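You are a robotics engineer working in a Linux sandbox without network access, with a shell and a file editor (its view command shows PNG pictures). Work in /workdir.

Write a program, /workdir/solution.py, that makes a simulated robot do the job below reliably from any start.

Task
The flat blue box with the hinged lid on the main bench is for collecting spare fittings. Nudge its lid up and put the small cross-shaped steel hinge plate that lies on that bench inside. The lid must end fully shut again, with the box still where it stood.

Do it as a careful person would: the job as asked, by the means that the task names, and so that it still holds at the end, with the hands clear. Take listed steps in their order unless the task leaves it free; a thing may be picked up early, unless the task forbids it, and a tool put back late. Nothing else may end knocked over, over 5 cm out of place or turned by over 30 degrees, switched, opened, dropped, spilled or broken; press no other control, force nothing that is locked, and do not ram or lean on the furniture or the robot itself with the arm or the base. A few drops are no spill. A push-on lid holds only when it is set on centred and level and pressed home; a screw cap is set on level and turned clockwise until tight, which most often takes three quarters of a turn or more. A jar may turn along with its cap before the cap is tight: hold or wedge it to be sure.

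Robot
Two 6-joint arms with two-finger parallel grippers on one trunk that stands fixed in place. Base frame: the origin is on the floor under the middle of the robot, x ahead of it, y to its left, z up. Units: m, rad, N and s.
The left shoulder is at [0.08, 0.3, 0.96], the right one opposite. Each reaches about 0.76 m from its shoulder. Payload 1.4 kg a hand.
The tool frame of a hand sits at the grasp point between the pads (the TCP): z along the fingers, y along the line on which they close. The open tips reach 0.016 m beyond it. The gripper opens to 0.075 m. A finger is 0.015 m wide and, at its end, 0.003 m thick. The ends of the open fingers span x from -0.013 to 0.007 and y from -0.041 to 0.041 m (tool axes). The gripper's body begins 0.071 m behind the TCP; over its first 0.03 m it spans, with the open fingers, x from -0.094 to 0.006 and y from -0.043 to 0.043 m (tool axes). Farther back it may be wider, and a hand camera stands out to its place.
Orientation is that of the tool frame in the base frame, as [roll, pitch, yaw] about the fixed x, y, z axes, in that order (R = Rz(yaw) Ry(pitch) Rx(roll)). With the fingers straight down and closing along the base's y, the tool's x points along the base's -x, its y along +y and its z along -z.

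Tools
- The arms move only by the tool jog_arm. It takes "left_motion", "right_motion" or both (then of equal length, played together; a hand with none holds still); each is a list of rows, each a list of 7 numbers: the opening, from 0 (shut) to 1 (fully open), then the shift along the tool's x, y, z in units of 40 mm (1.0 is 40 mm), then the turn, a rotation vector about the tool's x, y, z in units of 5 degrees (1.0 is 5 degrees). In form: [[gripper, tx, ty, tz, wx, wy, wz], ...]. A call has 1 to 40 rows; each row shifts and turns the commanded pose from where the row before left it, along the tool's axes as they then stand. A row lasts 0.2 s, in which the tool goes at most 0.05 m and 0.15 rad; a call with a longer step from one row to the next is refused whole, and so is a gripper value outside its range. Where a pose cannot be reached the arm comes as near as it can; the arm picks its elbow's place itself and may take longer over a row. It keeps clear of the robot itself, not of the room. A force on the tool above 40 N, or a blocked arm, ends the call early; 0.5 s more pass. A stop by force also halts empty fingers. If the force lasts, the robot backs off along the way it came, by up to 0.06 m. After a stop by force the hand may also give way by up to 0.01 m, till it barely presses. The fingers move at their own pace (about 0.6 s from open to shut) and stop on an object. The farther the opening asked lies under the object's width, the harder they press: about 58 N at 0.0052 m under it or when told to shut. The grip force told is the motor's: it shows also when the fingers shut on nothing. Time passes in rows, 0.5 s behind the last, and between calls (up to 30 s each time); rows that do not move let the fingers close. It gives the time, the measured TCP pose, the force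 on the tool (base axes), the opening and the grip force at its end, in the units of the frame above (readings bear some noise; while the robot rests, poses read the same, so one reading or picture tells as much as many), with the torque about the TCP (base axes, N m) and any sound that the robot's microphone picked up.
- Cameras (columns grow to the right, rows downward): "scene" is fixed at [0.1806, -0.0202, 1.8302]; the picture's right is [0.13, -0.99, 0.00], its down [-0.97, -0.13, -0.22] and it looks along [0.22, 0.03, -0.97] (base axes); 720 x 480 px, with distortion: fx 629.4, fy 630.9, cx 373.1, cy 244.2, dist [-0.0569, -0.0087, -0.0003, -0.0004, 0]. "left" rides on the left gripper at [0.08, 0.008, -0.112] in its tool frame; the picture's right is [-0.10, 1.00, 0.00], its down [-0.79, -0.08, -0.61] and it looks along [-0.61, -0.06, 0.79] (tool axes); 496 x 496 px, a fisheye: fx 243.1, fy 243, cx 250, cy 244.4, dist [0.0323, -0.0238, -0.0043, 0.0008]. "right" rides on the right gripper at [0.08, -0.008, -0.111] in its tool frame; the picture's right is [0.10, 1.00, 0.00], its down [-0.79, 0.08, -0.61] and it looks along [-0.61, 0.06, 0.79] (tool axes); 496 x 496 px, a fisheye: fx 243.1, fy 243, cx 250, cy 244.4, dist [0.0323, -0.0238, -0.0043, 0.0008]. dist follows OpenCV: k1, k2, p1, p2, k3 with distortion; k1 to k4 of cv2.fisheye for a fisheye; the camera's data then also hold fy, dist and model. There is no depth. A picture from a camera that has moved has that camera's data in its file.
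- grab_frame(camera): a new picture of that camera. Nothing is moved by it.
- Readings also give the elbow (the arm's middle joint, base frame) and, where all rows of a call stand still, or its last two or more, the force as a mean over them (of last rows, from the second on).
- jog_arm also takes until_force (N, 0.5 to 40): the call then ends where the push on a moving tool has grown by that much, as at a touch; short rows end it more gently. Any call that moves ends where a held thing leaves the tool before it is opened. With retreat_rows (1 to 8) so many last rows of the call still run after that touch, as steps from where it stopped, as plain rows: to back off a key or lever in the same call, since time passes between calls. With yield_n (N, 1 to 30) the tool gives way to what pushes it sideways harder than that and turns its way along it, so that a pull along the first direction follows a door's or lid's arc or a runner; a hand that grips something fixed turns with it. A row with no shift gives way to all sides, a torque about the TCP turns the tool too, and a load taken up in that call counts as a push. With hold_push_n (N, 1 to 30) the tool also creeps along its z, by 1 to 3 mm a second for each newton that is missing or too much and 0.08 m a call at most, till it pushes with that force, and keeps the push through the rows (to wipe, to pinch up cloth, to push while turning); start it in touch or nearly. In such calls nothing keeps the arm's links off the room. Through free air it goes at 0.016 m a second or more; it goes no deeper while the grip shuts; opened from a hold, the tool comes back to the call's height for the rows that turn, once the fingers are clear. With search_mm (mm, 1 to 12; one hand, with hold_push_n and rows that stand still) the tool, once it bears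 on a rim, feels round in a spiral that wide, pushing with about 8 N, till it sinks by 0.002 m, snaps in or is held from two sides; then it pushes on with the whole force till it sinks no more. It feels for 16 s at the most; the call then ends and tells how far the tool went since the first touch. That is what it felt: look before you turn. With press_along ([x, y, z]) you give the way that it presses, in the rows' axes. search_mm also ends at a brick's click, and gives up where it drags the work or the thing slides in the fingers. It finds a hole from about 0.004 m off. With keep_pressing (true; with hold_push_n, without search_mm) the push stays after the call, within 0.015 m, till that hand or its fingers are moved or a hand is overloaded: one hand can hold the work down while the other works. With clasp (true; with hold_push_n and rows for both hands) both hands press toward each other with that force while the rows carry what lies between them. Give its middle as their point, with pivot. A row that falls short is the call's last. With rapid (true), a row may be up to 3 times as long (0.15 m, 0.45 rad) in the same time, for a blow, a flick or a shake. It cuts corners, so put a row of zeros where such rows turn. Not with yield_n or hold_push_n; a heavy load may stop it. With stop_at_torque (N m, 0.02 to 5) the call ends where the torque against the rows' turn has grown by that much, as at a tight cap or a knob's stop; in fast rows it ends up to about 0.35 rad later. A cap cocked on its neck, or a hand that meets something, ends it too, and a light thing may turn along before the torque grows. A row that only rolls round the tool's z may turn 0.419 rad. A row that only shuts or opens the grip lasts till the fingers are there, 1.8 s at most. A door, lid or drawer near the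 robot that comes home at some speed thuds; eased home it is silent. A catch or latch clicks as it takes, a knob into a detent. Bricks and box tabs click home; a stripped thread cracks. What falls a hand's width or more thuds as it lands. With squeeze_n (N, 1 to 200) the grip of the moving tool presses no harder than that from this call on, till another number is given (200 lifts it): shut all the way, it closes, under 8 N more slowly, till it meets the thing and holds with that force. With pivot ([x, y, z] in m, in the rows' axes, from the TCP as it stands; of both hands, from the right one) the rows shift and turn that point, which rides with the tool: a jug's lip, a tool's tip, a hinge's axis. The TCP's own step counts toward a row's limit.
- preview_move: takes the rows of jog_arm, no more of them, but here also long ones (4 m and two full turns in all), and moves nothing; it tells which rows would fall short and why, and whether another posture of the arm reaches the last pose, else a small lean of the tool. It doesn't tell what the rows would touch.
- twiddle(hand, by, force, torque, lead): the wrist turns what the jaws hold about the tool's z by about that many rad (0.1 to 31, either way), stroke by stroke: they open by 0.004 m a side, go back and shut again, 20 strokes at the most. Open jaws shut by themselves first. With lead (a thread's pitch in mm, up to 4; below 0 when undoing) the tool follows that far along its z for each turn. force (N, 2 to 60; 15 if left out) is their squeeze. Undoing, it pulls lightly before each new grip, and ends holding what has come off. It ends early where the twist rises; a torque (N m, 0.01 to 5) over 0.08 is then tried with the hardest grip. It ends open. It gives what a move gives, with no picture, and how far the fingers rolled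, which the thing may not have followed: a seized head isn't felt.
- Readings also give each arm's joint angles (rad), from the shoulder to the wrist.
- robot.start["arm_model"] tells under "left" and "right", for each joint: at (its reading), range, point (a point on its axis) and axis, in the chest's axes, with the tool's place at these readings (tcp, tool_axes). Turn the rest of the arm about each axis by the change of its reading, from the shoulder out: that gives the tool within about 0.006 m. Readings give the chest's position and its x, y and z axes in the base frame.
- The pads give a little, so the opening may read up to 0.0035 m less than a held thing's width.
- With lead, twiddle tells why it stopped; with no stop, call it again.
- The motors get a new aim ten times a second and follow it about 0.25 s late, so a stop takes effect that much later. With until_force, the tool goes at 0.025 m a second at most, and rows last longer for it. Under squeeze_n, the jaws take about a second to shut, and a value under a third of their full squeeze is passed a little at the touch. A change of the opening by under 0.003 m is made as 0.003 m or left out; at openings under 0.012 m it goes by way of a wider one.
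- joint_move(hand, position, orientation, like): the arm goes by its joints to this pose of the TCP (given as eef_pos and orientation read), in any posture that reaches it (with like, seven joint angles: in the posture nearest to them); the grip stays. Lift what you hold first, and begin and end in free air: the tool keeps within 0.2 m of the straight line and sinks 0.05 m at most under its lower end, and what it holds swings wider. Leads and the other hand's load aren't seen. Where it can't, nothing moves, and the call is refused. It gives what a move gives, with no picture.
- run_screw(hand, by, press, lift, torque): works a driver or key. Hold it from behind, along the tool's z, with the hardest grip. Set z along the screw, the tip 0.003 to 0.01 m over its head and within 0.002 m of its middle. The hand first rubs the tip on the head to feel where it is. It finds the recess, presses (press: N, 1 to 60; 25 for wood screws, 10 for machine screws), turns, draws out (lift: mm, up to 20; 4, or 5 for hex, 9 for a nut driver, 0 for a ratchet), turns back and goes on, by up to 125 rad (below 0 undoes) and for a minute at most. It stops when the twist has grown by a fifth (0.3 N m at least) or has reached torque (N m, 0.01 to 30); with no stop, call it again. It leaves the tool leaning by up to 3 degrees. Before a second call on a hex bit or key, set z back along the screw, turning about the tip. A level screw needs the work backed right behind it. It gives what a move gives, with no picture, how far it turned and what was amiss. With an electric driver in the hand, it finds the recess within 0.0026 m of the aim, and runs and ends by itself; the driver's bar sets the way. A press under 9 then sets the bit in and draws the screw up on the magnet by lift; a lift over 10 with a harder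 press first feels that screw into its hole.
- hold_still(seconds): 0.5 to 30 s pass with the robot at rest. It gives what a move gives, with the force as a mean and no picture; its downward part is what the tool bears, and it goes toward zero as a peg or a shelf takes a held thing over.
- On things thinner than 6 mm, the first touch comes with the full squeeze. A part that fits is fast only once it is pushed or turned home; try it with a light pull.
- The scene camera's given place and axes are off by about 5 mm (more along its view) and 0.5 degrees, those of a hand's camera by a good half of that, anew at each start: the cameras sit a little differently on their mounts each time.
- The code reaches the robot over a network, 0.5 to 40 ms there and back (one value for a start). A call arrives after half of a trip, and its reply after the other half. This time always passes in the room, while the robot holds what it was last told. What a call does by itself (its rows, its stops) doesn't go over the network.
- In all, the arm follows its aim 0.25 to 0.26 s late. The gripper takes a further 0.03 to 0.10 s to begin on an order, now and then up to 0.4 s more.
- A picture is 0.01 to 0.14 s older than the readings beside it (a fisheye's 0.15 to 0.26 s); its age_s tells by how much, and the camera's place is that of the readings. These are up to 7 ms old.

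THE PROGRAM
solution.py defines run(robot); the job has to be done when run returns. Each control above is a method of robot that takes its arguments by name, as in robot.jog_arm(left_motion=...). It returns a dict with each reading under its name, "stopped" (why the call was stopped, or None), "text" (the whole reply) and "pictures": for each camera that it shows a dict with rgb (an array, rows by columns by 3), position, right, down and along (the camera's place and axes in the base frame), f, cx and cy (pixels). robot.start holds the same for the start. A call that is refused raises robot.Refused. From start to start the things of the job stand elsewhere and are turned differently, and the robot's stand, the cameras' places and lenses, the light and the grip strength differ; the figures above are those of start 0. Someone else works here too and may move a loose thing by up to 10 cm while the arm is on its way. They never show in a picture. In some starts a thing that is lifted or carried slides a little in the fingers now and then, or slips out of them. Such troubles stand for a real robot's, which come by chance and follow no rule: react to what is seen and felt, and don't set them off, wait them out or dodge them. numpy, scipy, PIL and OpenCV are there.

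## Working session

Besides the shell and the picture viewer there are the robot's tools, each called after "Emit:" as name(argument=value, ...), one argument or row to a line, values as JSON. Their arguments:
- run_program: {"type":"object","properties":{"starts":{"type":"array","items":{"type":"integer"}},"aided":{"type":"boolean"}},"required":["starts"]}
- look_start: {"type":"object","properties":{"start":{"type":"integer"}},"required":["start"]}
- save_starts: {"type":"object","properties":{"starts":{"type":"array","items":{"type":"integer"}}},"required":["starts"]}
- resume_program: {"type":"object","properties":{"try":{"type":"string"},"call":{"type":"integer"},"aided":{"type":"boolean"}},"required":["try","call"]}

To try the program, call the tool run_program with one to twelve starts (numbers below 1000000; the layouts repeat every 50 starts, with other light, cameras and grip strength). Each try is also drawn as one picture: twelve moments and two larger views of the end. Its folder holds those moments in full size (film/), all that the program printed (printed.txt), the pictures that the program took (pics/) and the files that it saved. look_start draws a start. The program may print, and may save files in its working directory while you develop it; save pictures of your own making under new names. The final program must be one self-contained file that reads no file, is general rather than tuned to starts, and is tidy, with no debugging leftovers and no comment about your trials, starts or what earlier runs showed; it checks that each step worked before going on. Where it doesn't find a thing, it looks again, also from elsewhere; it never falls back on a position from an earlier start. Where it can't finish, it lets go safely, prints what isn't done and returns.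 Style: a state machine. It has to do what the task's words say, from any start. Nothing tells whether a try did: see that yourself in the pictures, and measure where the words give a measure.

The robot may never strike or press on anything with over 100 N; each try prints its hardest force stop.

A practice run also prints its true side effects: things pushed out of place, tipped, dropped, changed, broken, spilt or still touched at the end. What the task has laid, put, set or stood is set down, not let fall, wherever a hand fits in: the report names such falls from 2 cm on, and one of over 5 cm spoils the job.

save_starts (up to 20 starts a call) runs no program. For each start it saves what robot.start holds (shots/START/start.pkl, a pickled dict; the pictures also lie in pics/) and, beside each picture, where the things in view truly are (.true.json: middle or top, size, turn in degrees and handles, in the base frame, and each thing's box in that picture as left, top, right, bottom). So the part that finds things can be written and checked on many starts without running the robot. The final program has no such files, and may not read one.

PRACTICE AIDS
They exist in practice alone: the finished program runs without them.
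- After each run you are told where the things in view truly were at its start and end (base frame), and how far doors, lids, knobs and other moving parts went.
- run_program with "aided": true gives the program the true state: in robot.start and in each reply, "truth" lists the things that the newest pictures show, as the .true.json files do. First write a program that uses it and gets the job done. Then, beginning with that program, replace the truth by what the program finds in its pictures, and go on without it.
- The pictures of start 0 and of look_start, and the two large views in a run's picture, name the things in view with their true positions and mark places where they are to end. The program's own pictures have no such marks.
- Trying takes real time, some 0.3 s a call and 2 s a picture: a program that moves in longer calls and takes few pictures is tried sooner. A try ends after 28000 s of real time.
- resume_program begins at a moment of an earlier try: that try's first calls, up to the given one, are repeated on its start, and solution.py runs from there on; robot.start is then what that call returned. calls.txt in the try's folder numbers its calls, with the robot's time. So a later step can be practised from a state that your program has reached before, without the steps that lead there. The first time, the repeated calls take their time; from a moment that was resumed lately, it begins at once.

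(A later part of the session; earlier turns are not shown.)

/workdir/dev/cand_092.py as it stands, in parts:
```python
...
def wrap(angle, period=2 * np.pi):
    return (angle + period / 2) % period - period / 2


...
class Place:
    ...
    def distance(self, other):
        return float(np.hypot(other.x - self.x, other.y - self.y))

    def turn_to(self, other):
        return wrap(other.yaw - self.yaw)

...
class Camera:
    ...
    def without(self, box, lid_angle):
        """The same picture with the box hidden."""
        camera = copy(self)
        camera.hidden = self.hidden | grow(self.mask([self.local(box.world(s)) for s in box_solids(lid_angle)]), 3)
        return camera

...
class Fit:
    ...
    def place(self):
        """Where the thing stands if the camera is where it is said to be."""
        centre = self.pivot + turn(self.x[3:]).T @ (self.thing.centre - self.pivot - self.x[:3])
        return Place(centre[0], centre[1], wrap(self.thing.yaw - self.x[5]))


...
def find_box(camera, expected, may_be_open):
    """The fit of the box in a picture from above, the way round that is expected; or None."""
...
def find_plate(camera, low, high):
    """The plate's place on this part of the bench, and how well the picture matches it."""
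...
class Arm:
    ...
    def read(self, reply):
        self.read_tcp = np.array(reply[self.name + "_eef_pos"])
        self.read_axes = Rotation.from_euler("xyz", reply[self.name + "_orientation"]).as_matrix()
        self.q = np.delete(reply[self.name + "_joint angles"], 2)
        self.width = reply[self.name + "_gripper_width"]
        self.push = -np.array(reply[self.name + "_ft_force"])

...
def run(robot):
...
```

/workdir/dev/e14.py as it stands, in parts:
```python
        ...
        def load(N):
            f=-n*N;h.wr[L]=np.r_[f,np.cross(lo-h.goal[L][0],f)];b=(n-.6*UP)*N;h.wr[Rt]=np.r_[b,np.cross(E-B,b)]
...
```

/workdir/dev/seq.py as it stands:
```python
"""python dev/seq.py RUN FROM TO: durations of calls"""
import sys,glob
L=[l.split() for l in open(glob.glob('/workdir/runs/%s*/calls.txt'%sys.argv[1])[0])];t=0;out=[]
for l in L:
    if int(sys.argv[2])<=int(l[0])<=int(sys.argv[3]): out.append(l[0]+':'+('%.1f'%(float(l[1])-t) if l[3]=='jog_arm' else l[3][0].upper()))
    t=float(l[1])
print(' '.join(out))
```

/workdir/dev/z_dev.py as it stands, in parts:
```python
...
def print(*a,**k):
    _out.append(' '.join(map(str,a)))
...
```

```bash
cd /workdir && cat > dev/audit.py <<'E'
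"""python dev/audit.py RUNPREFIX: the box's and the plate's whole track from the scene pictures"""
import sys,json,glob
exec(open('/workdir/dev/cand_092.py').read().split('def run(robot)')[0])
def cam(f):
    d=json.load(open(f[:-3]+'json'));d['rgb']=cv2.imread(f)[...,::-1].copy();return Camera(d)
for d in sorted(glob.glob('/workdir/runs/%s*'%sys.argv[1])):
    F=sorted(glob.glob(d+'/pics/*_scene.png'))[1:];b=None;T=[];P=[]
    for f in F:
        c=cam(f);fit=find_box(c,b,b is not None)
        if not fit: T.append(None);continue
        b=fit.place();T.append((b,fit.lid_angle>1))
        if not any(t and t[1] for t in T[:-1]) or fit.lid_angle>1:
            p,m=find_plate(c.without(b,fit.lid_angle),(.33,-.4),(.72,.5))
            if m>.72 and(not P or p.distance(P[-1])>.006): P.append(p)
        if fit.lid_angle<1 and not any(t and t[1] for t in T) and len(T)>1 and 0: pass
    k=[i for i,t in enumerate(T) if t and t[1]]
    s=' '.join('?' if not(a and z) else ('O' if z[1] else 'L' if a[1] else '')+'%.0f/%.0f'%(a[0].distance(z[0])*1e3,abs(np.degrees(wrap(a[0].turn_to(z[0]),np.pi)))) for a,z in zip(T,T[1:]))
    print(d.split('start')[-1],s,'| plate',' '.join('(%.0f %.0f)'%(p.x*1e3,p.y*1e3) for p in P),'| JM',open(d+'/calls.txt').read().count('joint_move'),flush=True)
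E
(python dev/audit.py 092 > /tmp/audit.txt &  python dev/ver.py 092 > /tmp/ver.txt; wait); echo 'box shift mm/deg per step; O = ends with lid open, L = lowering'; cat /tmp/audit.txt; cut -d' ' -f1-7 /tmp/ver.txt | tr '\n' ';'
```

```text
box shift mm/deg per step; O = ends with lid open, L = lowering
3000 0/0 0/0 151/2 7/54 3/55 2/59 4/1 O5/1 O0/0 L0/1 1/0 14/56 2/57 5/54 146/5 3/2 | plate (422 66) (489 14) (528 245) | JM 0
3009 0/0 0/0 103/1 14/60 6/57 11/61 2/1 O141/0 O0/0 L139/1 0/0 8/60 4/56 8/62 114/0 7/0 | plate (598 170) (641 143) (566 239) | JM 0
3013 0/0 131/3 4/21 1/1 O13/1 O0/0 O0/0 L2/0 0/0 14/21 130/5 2/1 | plate (516 71) (531 238) (532 153) | JM 0
3016 0/0 69/3 13/62 12/3 3/1 O2/1 O0/0 O0/0 L2/0 0/0 10/61 76/2 6/1 | plate (485 207) (500 305) (498 210) | JM 0
3032 0/0 55/1 8/36 1/0 O10/0 O0/0 L1/1 0/0 4/37 61/5 6/0 | plate (429 275) (405 341) | JM 0
3035 56/1 7/18 3/1 O8/1 O0/0 L2/0 1/0 13/20 59/1 5/2 | plate (561 188) | JM 0
3036 0/0 90/16 5/3 2/0 O2/0 O0/0 L1/1 0/0 92/16 6/3 | plate (435 235) (470 310) | JM 0
3037 0/0 0/0 141/1 6/48 1/57 6/1 O8/0 O0/0 L4/1 0/0 17/53 4/52 150/0 8/1 | plate (540 93) (542 211) | JM 0
3039 152/2 6/24 3/1 O8/1 O0/0 L2/0 1/0 3/27 145/1 5/2 | plate (550 270) | JM 0
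3040 21/61 3/62 5/1 O8/0 O3/1 L0/0 0/0 22/63 5/59 21/2 7/4 | plate (544 191) | JM 0
3043 0/0 198/1 5/35 6/2 1/1 O9/1 O0/0 L2/1 1/0 19/38 213/2 0/0 | plate (460 172) (473 310) | JM 0
3046 0/0 0/0 53/2 8/48 8/42 7/48 3/1 O8/1 O0/0 L51/3 46/3 1/0 7/46 1/48 5/44 56/0 9/1 | plate (429 161) (452 242) (474 310) | JM 0
3000 shift 4.8 mm, turn 0.2 deg;3009 shift 2.5 mm, turn -0.4 deg;3013 shift 3.2 mm, turn -0.5 deg;3016 shift 4.1 mm, turn 0.3 deg;3032 shift 3.4 mm, turn 0.5 deg;3035 shift 3.7 mm, turn -1.0 deg;3036 shift 2.5 mm, turn 0.7 deg;3037 shift 0.6 mm, turn 1.6 deg;3039 shift 2.0 mm, turn 1.5 deg;3040 shift 3.7 mm, turn 0.8 deg;3043 shift 2.4 mm, turn 2.9 deg;3046 shift 1.1 mm, turn 0.7 deg;
```

View /tmp/ver.png

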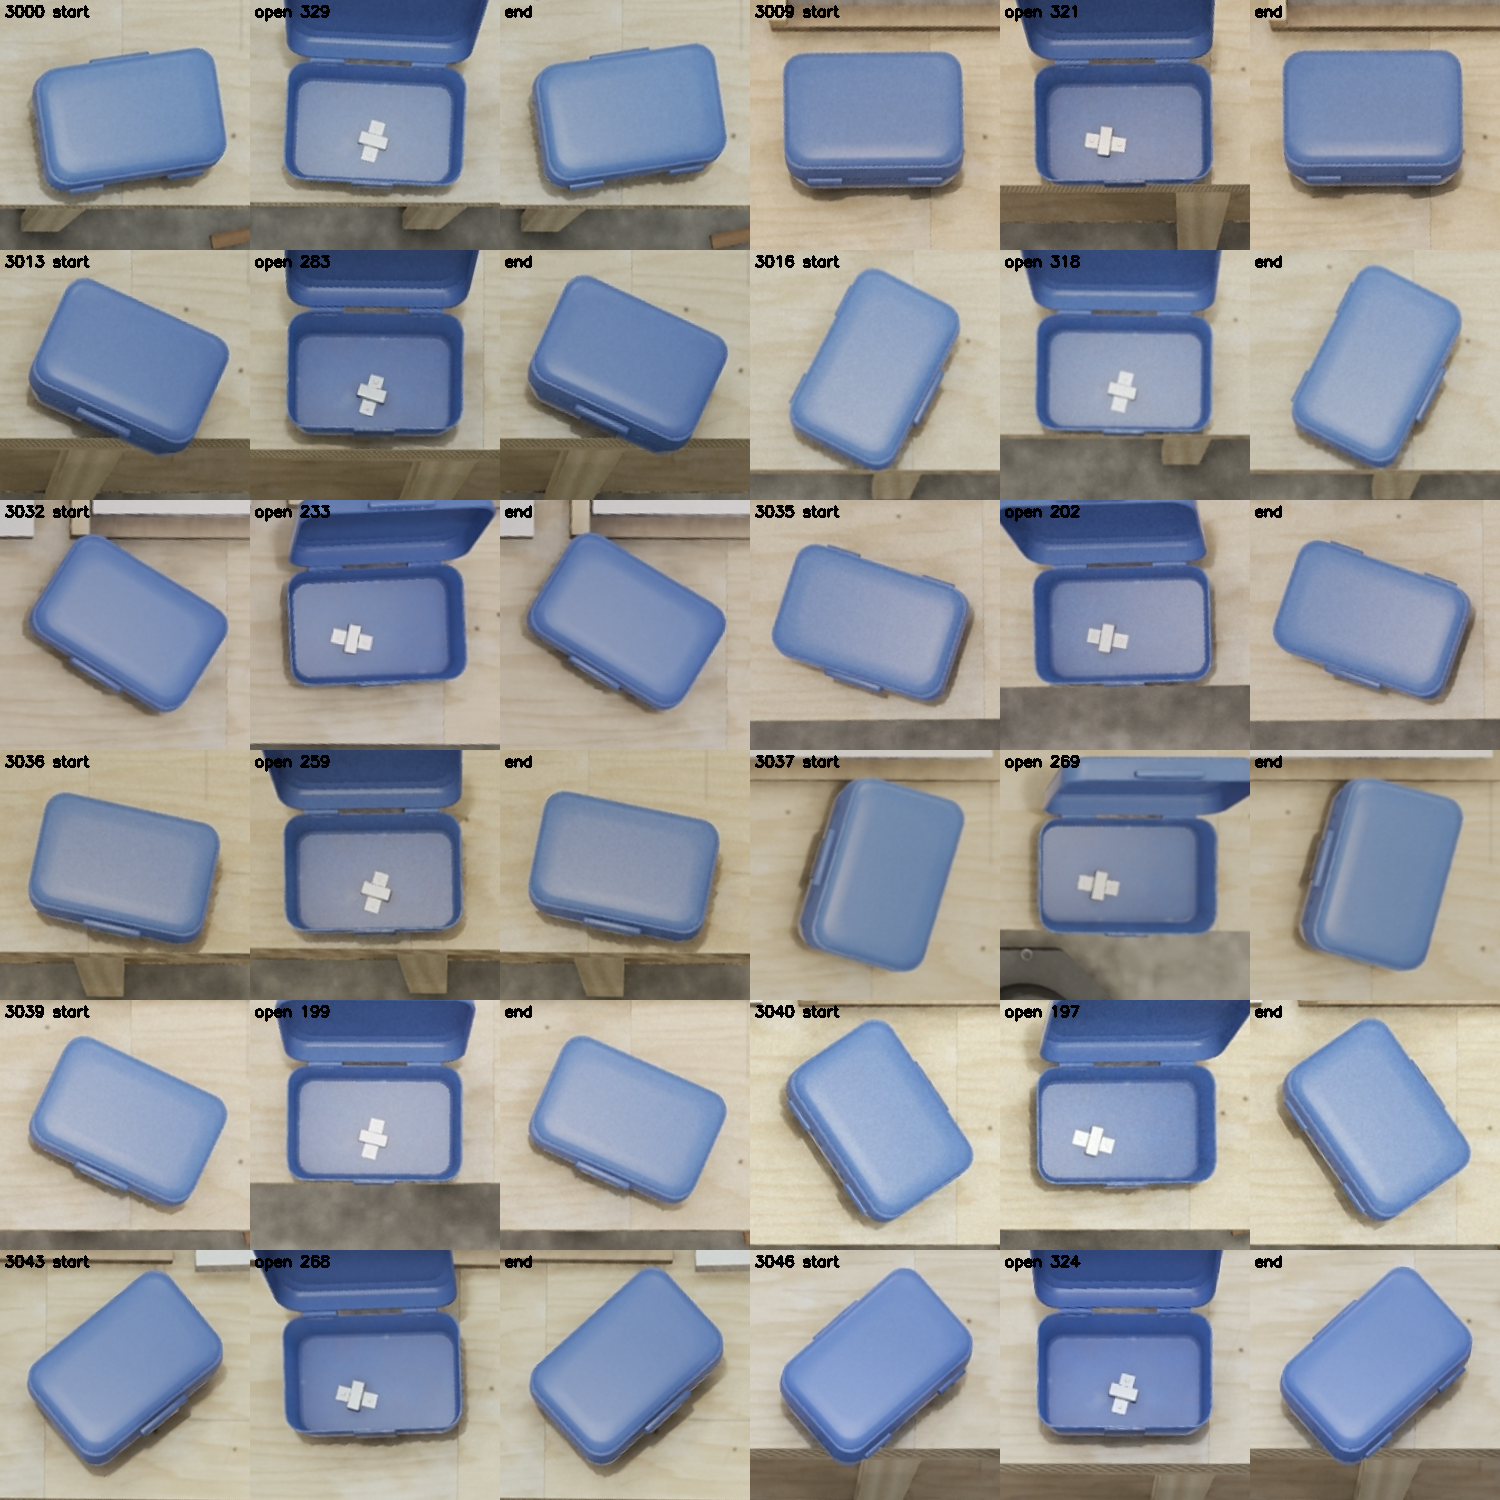

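```bash
cd /workdir && python dev/seq.py 092_start3046 280 345; python - <<'E'
import cv2,glob
def pick(r,lo,n): return [f for f in sorted(glob.glob('/workdir/runs/092_start%s/pics/*_scene.png'%r)) if int(f[-13:-10])>=lo][:n]
F=pick(3009,321,2)+pick(3046,324,2);print([f[-13:-10] for f in F])
cv2.imwrite('/tmp/a.png',cv2.resize(cv2.hconcat([cv2.imread(f) for f in F]),None,fx=.55,fy=.55,interpolation=cv2.INTER_AREA))
E
```

```text
280:1.1 281:0.7 282:1.3 283:1.8 284:1.1 285:1.7 286:0.7 287:5.6 288:G 289:5.4 290:H 291:G 292:G 293:1.4 294:H 295:G 296:G 297:1.0 298:0.9 299:0.7 300:0.7 301:0.7 302:0.8 303:1.1 304:0.7 305:0.9 306:0.8 307:2.2 308:1.1 309:0.7 310:0.9 311:0.7 312:0.9 313:0.7 314:0.9 315:0.9 316:0.7 317:1.0 318:0.8 319:0.9 320:0.7 321:0.9 322:1.0 323:1.2 324:0.7 325:0.7 326:3.5 327:G 328:6.3 329:H 330:G 331:G 332:1.6 333:0.8 334:0.7 335:0.7 336:0.7 337:0.9 338:1.5 339:1.2 340:1.5 341:0.7 342:0.8 343:0.7 344:0.7 345:0.7
['321', '359', '324', '364']
```

View /tmp/a.png

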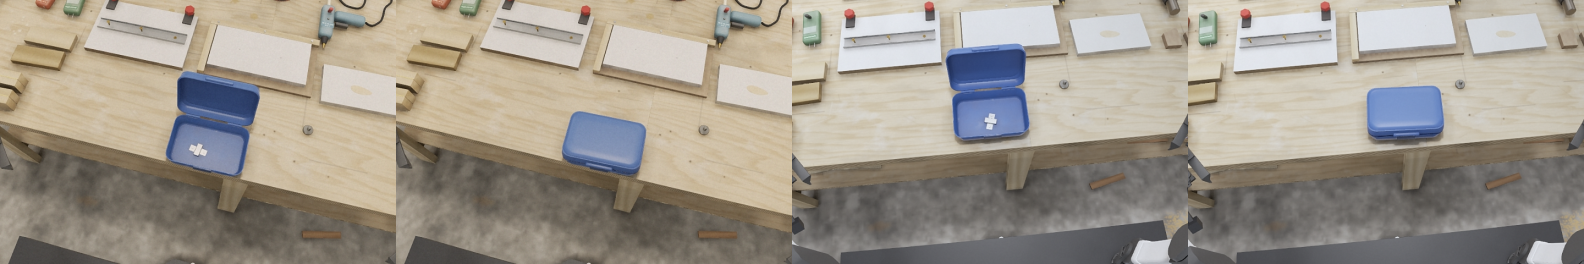

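```bash
cd /workdir; md5sum solution.py dev/cand_092.py; wc -l solution.py; ls; ls dev; ls src; wc -l src/*
```

```text
7b7a3e60715e33d54f25cc732aed31ca  solution.py
7b7a3e60715e33d54f25cc732aed31ca  dev/cand_092.py
1793 solution.py
dev
pics
runs
shots
solution.py
src
start0
an.py
audit.py
bld.sh
blk.py
c.png
c1.py
c2.py
cand_092.py
cmdat.py
crops.py
drift.py
dry.py
dry2.py
dry3.py
e1.py
e10.py
e11.py
e12.py
e13.py
e14.py
e15.py
e16.py
e17.py
e18.py
e19.py
e2.py
e20.py
e21.py
e22.py
e23.py
e24.py
e25.py
e26.py
e27.py
e28.py
e29.py
e3.py
e30.py
e31.py
e32.py
e33.py
e34.py
e35.py
e4.py
e5.py
e6.py
e7.py
e8.py
e9.py
ed.py
f1.py
f2.py
f3.py
final_076.py
fr.py
fric.py
fric2.py
g1.py
g10.py
g11.py
g12.py
g13.py
g14.py
g15.py
g16.py
g2.py
g3.py
g4.py
g5.py
g6.py
g7.py
g8.py
g9.py
grip.py
harness.py
hist.py
kin.py
kin0.py
l5.py
l6.py
lay.json
lay.py
lg.py
lg2.py
lg3.py
lg4.py
m0.png
m1.png
m2.png
m3.png
m4.png
mk.sh
mont.py
p.png
p1.py
rect.py
rf.py
rf2.py
s1.py
s2.py
s3.py
seq.py
shape.py
shape2.py
sl.py
sm.py
src_076
src_092
srch.py
stat1.py
stiff.py
stiff2.py
summary.py
t1.py
t2.py
tips.py
trk.py
ul.py
v1.py
ver.py
vis0.py
w1.py
x1.py
x2.py
x3.py
x4.py
x5.py
x6.py
x7.py
x8.py
x9.py
z_dev.py
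zz.py
a_head.py
b_kin.py
c_box.py
d_vision.py
e_arms.py
f_plan.py
g_job.py
  104 src/a_head.py
   86 src/b_kin.py
   59 src/c_box.py
  444 src/d_vision.py
  265 src/e_arms.py
  307 src/f_plan.py
  528 src/g_job.py
 1793 total
```

```bash
cd /workdir; cat src/a_head.py src/c_box.py src/e_arms.py
```

```text
"""Put the hinge plate into the blue box and shut the box again where it stood."""
from contextlib import nullcontext, suppress
from copy import copy
from dataclasses import dataclass, field, replace
from functools import lru_cache
from itertools import chain

import cv2
import numpy as np
from scipy.ndimage import gaussian_filter1d, map_coordinates
from scipy.spatial.transform import Rotation

BENCH = 0.88                                # height of the bench top
AHEAD, UP = np.array([1.0, 0.0, 0.0]), np.array([0.0, 0.0, 1.0])
TIP = np.array([0.0, 0.0, 0.016])           # middle of the fingertips, from the TCP
FULL_OPENING = 0.075


class Trouble(Exception):
    """A step did not work."""


# ---------------------------------------------------------------- geometry

def unit(v):
    v = np.asarray(v, float)
    return v / (np.linalg.norm(v, axis=-1, keepdims=True) + 1e-12)


def wrap(angle, period=2 * np.pi):
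    return (angle + period / 2) % period - period / 2


def turn(vector):
    return Rotation.from_rotvec(vector).as_matrix()


def turn_vector(matrix):
    return Rotation.from_matrix(matrix).as_rotvec()


def rot_x(a):
    c, s = np.cos(a), np.sin(a)
    return np.array([[1, 0, 0], [0, c, -s], [0, s, c]])


def rot_y(a):
    c, s = np.cos(a), np.sin(a)
    return np.array([[c, 0, s], [0, 1, 0], [-s, 0, c]])


def rot_z(a):
    c, s = np.cos(a), np.sin(a)
    return np.array([[c, -s, 0], [s, c, 0], [0, 0, 1]])


def frame(z, x):
    """Axes with this z, and with x as near to the given one as can be."""
    z = unit(z)
    x = unit(x - z * (x @ z))
    return np.c_[x, np.cross(z, x), z]


def corners(*spans):
    return np.array(np.meshgrid(*spans)).reshape(3, -1).T


def linearise(function, x, step=1e-4):
    value = function(x)
    return value, np.array([(function(x + step * e) - value) / step for e in np.eye(len(x))]).T


@dataclass(frozen=True)
class Place:
    """Where a thing stands on the bench."""
    x: float
    y: float
    yaw: float

    @property
    def centre(self):
        return np.array([self.x, self.y, BENCH])

    @property
    def axes(self):
        return rot_z(self.yaw)

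    def world(self, points):
        return np.asarray(points, float) @ self.axes.T + self.centre

    def local(self, points):
        return (np.asarray(points, float) - self.centre) @ self.axes

    def distance(self, other):
        return float(np.hypot(other.x - self.x, other.y - self.y))

    def turn_to(self, other):
        return wrap(other.yaw - self.yaw)

    def toward(self, other, share):
        return Place(self.x + share * (other.x - self.x), self.y + share * (other.y - self.y),
                     self.yaw + share * self.turn_to(other))


# ---------------------------------------------------------------- the shapes of box and plate
# Box axes: u along the hinge, v toward the lid's tab, w up; the origin is under its middle.

HALF_LENGTH, HALF_WIDTH, SEAM, LID_TOP, FLOOR = 0.1046, 0.0685, 0.0431, 0.0731, 0.004
HINGE = np.array([0.0, -0.071, 0.044])
AJAR, WIDE_OPEN = np.radians([2.6, 105.0])      # the lid resting on its catch, and on its stop


def box_ring(height, inset, count=9):
    radius = 0.0237 - 0.023 * inset
    arc = np.linspace(0, np.pi / 2, count)
    quarter = np.c_[HALF_LENGTH - inset - radius + radius * np.cos(arc),
                    HALF_WIDTH - inset - radius + radius * np.sin(arc), np.full(count, height)]
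    return np.vstack([quarter, quarter[::-1] * [-1, 1, 1], quarter * [-1, -1, 1], quarter[::-1] * [1, -1, 1]])


def box_bar(start, end, v, w):
    arc = np.linspace(0, 2 * np.pi, 10, endpoint=False)
    return np.vstack([np.c_[np.full(10, u), v + 0.003 * np.cos(arc), w + 0.003 * np.sin(arc)] for u in (start, end)])


def with_lid(points, angle):
    """Where points of the shut lid are when it stands open by this angle."""
    return (np.asarray(points, float) - HINGE) @ rot_x(angle).T + HINGE


BASE_SOLIDS = [np.vstack([box_ring(*r) for r in ((0, 0.008), (0.003, 0.0068), (0.008, 0.0059), (0.0426, 0.0006))]),
               box_bar(0.039, 0.0785, *HINGE[1:]), box_bar(-0.0785, -0.039, *HINGE[1:])]
LID_SOLIDS = [np.vstack([box_ring(*r) for r in ((0.0436, 0.0005), (0.0673, 0.0022), (0.0691, 0.0028),
                                                (0.0716, 0.0101), (LID_TOP, 0.0381))]),
              box_bar(-0.0345, 0.0345, 0.0722, 0.05)]


def box_solids(lid_angle):
    return BASE_SOLIDS + [with_lid(solid, lid_angle) for solid in LID_SOLIDS]


def seam_line():
    """Points on the seam between base and lid where it lies bare, and its direction there."""
    ring = box_ring(SEAM, 0.0005, 5)
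    points = np.vstack([np.linspace(a, b, int(np.linalg.norm(a - b) / 0.008) + 1, endpoint=False)
                        for a, b in zip(ring, np.roll(ring, -1, 0))])
    along = unit(np.roll(points, -1, 0) - np.roll(points, 1, 0))
    u, v = abs(points[:, 0]), points[:, 1]
    covered = (v > 0.06) & (u < 0.04) | (v < -0.06) & (abs(u - 0.06) < 0.025)
    return points[~covered], along[~covered]


SEAM_POINTS, SEAM_DIRECTIONS = seam_line()

# The plate is a thin wing along its x, crossed by a thick bar.
WING, BAR = np.array([0.025, 0.009, 0.002]), np.array([0.007, 0.018, 0.009])       # half sizes and heights
PLATE_MIDDLE = BAR[2] / 2
PLATE_SOLIDS = [corners([-x, x], [-y, y], [0, z]) for x, y, z in (WING, BAR)]
# The bar's ends mirror the bench, so they don't count toward the grey patch that a picture shows.
PLATE_GREY = [PLATE_SOLIDS[0], corners([-BAR[0], BAR[0]], [-BAR[1], BAR[1]], [BAR[2] - 0.001, BAR[2]]),
              corners([-BAR[0], BAR[0]], [-WING[1], WING[1]], [0, BAR[2]])]


# ---------------------------------------------------------------- moving the arms

@dataclass(frozen=True)
class Aim:
    """Where a hand's fingertips are to be, how far apart, and the force with which they press."""
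    tip: np.ndarray
    axes: np.ndarray
    width: float = 0.0
    force: np.ndarray = field(default_factory=lambda: np.zeros(3))
    contact: np.ndarray = field(default_factory=lambda: np.zeros(3))     # tool axes, from the tip

    @property
    def tcp(self):
        return self.tip - self.axes @ TIP

    @property
    def back(self):
        """The way to draw off: midway between straight up and back along the fingers."""
        return unit(UP - self.axes[:, 2])

    def moved(self, shift, **changes):
        return replace(self, tip=self.tip + shift, **changes)

    def backed(self, distance):
        return self.moved(distance * self.back)

    def toward(self, other, share):
        return replace(other, tip=self.tip + share * (other.tip - self.tip),
                       axes=self.axes @ turn(share * turn_vector(self.axes.T @ other.axes)),
                       width=self.width + share * (other.width - self.width),
                       force=self.force + share * (other.force - self.force))


def leaning(heading, tilt, roll=0.0):
    """Tool axes with the fingers tilted from straight down toward a heading; unrolled, the camera is underneath."""
    return rot_z(heading) @ rot_y(-tilt) @ rot_z(roll) @ FINGERS_DOWN


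class Arm:
    """One arm: what it was told, what it reads, and where its hand truly is."""

    def __init__(self, name, reply):
        self.name, self.side = name, SIDES[name]
        self.error = np.zeros(6)        # true pose less read pose, as last seen by the hand's camera
        self.bias = np.zeros(6)         # added to the joints against sag and friction
        self.mount = None
        self.astray = False             # whether the robot may have changed the command
        self.read(reply)
        self.stand()
        self.aim = Aim(self.tip, self.axes, self.width)

    def read(self, reply):
        self.read_tcp = np.array(reply[self.name + "_eef_pos"])
        self.read_axes = Rotation.from_euler("xyz", reply[self.name + "_orientation"]).as_matrix()
        self.q = np.delete(reply[self.name + "_joint angles"], 2)
        self.width = reply[self.name + "_gripper_width"]
        self.push = -np.array(reply[self.name + "_ft_force"])

    def stand(self):
        """After a stop the command is where the arm stands."""
        self.command = (self.read_tcp, self.read_axes)

    def forget_error(self):
        self.error, self.bias = np.zeros(6), np.zeros(6)
        self.aim = Aim(self.tip, self.axes, self.aim.width)

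    @property
    def axes(self):
        return turn(self.error[3:]) @ self.read_axes

    @property
    def tip(self):
        return self.read_tcp + self.error[:3] + self.axes @ TIP

    @property
    def contact(self):
        return self.tip + self.axes @ self.aim.contact

    def joints(self, aim):
        """The joint readings at which the hand truly is at the aim."""
        q, _ = inverse(self.side, aim.tcp - self.error[:3], turn(-self.error[3:]) @ aim.axes)
        return np.clip(q, JOINT_LOW, JOINT_HIGH)

    def lag(self):
        """By how much the joints trail the aim."""
        return self.joints(self.aim) - self.q

    def catch_up(self):
        self.bias = np.clip(self.bias + self.lag(), -0.06, 0.06)

    def pose_at(self, q):
        """The pose to command for these joint angles, kept within their range and short of a straight arm."""
        low = JOINT_LOW + [0, 0, 0.15 + LEAST_BEND, 0, 0, 0]
        return forward(self.side, np.clip(q, low + 0.005, JOINT_HIGH - 0.005))[:2]

    def command_for(self, aim):
        """The joints are springs: they are sent beyond the aim by as much as its force needs."""
        q = self.joints(aim)
        wrench = np.r_[aim.force, np.cross(aim.axes @ (TIP + aim.contact), aim.force)]
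        return self.pose_at(q + self.bias + jacobian(self.side, q).T @ wrench / STIFFNESS)

    def steps_to(self, pose):
        """How many rows lead from the command to a pose at a pace that the joints keep up with."""
        return max(np.linalg.norm(pose[0] - self.command[0]) / 0.04,
                   np.linalg.norm(turn_vector(self.command[1].T @ pose[1])) / 0.13,
                   abs(inverse(self.side, *pose)[0][2] - inverse(self.side, *self.command)[0][2]) / 0.105)

    def rows_to(self, pose, width, count):
        tcp, axes = self.command
        shift, spin = (pose[0] - tcp) / count, turn_vector(axes.T @ pose[1]) / count
        opening = min(max(width / FULL_OPENING, 0.0), 1.0)
        self.command = pose
        return [np.r_[opening, (axes @ turn(i * spin)).T @ shift / 0.04, np.degrees(spin) / 5].tolist()
                for i in range(count)]


class Rig:
    """The robot, moved by aims."""

    def __init__(self, robot):
        self.robot = robot
        self.arms = self.left, self.right = [Arm(name, robot.start) for name in SIDES]
        self.clicked, self.at_rest = False, True
        for arm in self.arms:
            self.hand_camera(arm, robot.start["pictures"][arm.name])

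    def other(self, arm):
        return self.right if arm is self.left else self.left

    def call(self, name, **arguments):
        reply = getattr(self.robot, name)(**arguments)
        self.at_rest = False
        self.clicked |= any("heard" in line and "click" in line for line in reply["text"].splitlines())
        for arm in self.arms:
            arm.read(reply)
            arm.astray |= bool(reply["stopped"]) or f"{arm.name} hand out of reach" in reply["text"]
            if reply["stopped"]:
                arm.stand()
        return reply["stopped"]

    def play(self, tracks, **options):
        """Runs through lists of (pose, width), one for each moving arm, in step. Tells why it was stopped."""
        rows = {arm: [] for arm in tracks}
        for points in zip(*tracks.values()):
            count = int(max(arm.steps_to(pose) for arm, (pose, _) in zip(tracks, points))) + 1
            for arm, (pose, width) in zip(tracks, points):
                rows[arm] += arm.rows_to(pose, width, count)
        for first in range(0, len(rows[next(iter(rows))]), 40):
            motions = {arm.name + "_motion": rows[arm][first:first + 40] for arm in rows}
            stopped = self.call("jog_arm", **motions, **options)
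            if stopped:
                return stopped
        return None

    def follow(self, ways, **options):
        """Takes each hand through its list of aims."""
        tracks = {arm: [(arm.command_for(aim), aim.width) for aim in way] for arm, way in ways.items()}
        for arm, way in ways.items():
            arm.aim = way[-1]
        return self.play(tracks, **options)

    def move(self, aims, rows=1, **options):
        """Takes each hand straight to its aim, in this many rows at least."""
        rows = max(rows, *[int(np.linalg.norm(aim.tip - arm.aim.tip) / 0.012) + 1 for arm, aim in aims.items()])
        return self.follow({arm: [arm.aim.toward(aim, (i + 1) / rows) for i in range(rows)]
                            for arm, aim in aims.items()}, **options)

    def settle(self, aims, tolerance=0.0015, rows=1, tries=6):
        """Like move, and corrects till the readings agree with the aims."""
        for _ in range(tries):
            stopped = self.move(aims, rows)
            if stopped:
                raise Trouble(f"a hand was stopped ({stopped})")
            rows, off = 1, {}
            for arm, aim in aims.items():
                miss = jacobian(arm.side, arm.q) @ arm.lag()
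                if np.linalg.norm(miss[:3]) > tolerance or np.linalg.norm(miss[3:]) > 9 * tolerance:
                    arm.catch_up()
                    off[arm] = aim
            aims = off
            if not aims:
                break

    def rejoin(self, arm):
        """Rows are steps, so a command that has gone astray stays so. This sets it anew, in the usual posture."""
        q = arm.joints(arm.aim)
        tcp, axes = arm.pose_at(q)
        with suppress(self.robot.Refused):
            if not self.call("joint_move", hand=arm.name, position=tcp.tolist(), like=np.insert(q, 2, 0.0).tolist(),
                             orientation=Rotation.from_matrix(axes).as_euler("xyz").tolist()):
                arm.command, arm.bias, arm.astray = (tcp, axes), np.zeros(6), False

    def rest(self):
        """Lets the arms stop swinging."""
        for _ in range(4):
            if not self.at_rest:
                before = [arm.q for arm in self.arms]
                self.call("hold_still", seconds=0.7)
                self.at_rest = np.allclose(before, [arm.q for arm in self.arms], rtol=0, atol=0.006)

    def scene_camera(self):
        camera = Camera(self.robot.grab_frame(camera="scene")["pictures"]["scene"])
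        for arm in self.arms:
            camera.hide_balls(*arm_balls(arm.side, arm.q, arm.width))
        return camera

    def hand_camera(self, arm, picture=None):
        self.rest()
        camera = Camera(picture or self.robot.grab_frame(camera=arm.name)["pictures"][arm.name])
        if arm.mount is None and arm.width > 0.03:
            arm.mount = find_mount(camera, arm.read_tcp, arm.read_axes, arm.width)
        if arm.mount is not None:
            camera.position = camera.position + arm.read_axes @ arm.mount
        solids = [camera.local(solid @ arm.read_axes.T + arm.read_tcp) for solid in gripper_solids(arm.width)[:-1]]
        camera.hidden = grow(camera.mask(solids), 6) | (camera.rgb.max(2) < 8)
        return camera


class Pinch:
    """A fingertip of each hand, pressed on the box's two short walls. The walls are too smooth to give a hold."""

    def __init__(self, rig, box, aims):
        self.rig, self.box, self.aims = rig, box, aims
        self.lead = {arm: np.zeros(3) for arm in aims}

    @property
    def spacing(self):
        return np.linalg.norm(self.rig.left.contact - self.rig.right.contact)

    def squeeze(self, force, rows=2):
        """Presses with this force, and steers the fingertips back to their places along the walls."""
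        if self.rig.move({arm: aim.moved(self.lead[arm], force=-force * (outward(self.box, arm) + 0.09 * UP))
                          for arm, aim in self.aims.items()}, rows):
            raise Trouble("the hands were stopped at the seam")
        along = self.box.axes[:, 1]
        for arm, aim in self.aims.items():
            self.lead[arm] += 0.8 * along * (along @ (aim.tip + aim.axes @ aim.contact - arm.contact))

    def seat(self, force):
        """Slides the fingertips down the lid's skirt till they catch on the base's rim."""
        for share in (1 / 3, 2 / 3, 1):
            self.squeeze(share * force)
        for _ in range(9):
            sliding = [arm for arm in self.aims if arm.push[2] > -6.5 and arm.contact[2] > BENCH + 0.035]
            if not sliding:
                break
            for arm in sliding:
                self.lead[arm] -= 0.007 * UP
            self.squeeze(force, 4)

    def wedge(self, forces):
        """Presses harder and harder, with little weight on the rim, till the fingertips sink in. Then eases off."""
        for force in forces:
            before = self.spacing
            for arm in self.aims:
                self.lead[arm] += np.clip(0.0025 * (-arm.push[2] - 2), -0.005, 0.01) * UP
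            self.squeeze(force)
            if before - self.spacing > 0.0025:
                break
        for share in (0.7, 0.4, 0.1):
            for arm in self.aims:
                self.lead[arm][2] *= 0.6
            self.squeeze(share * force)
```

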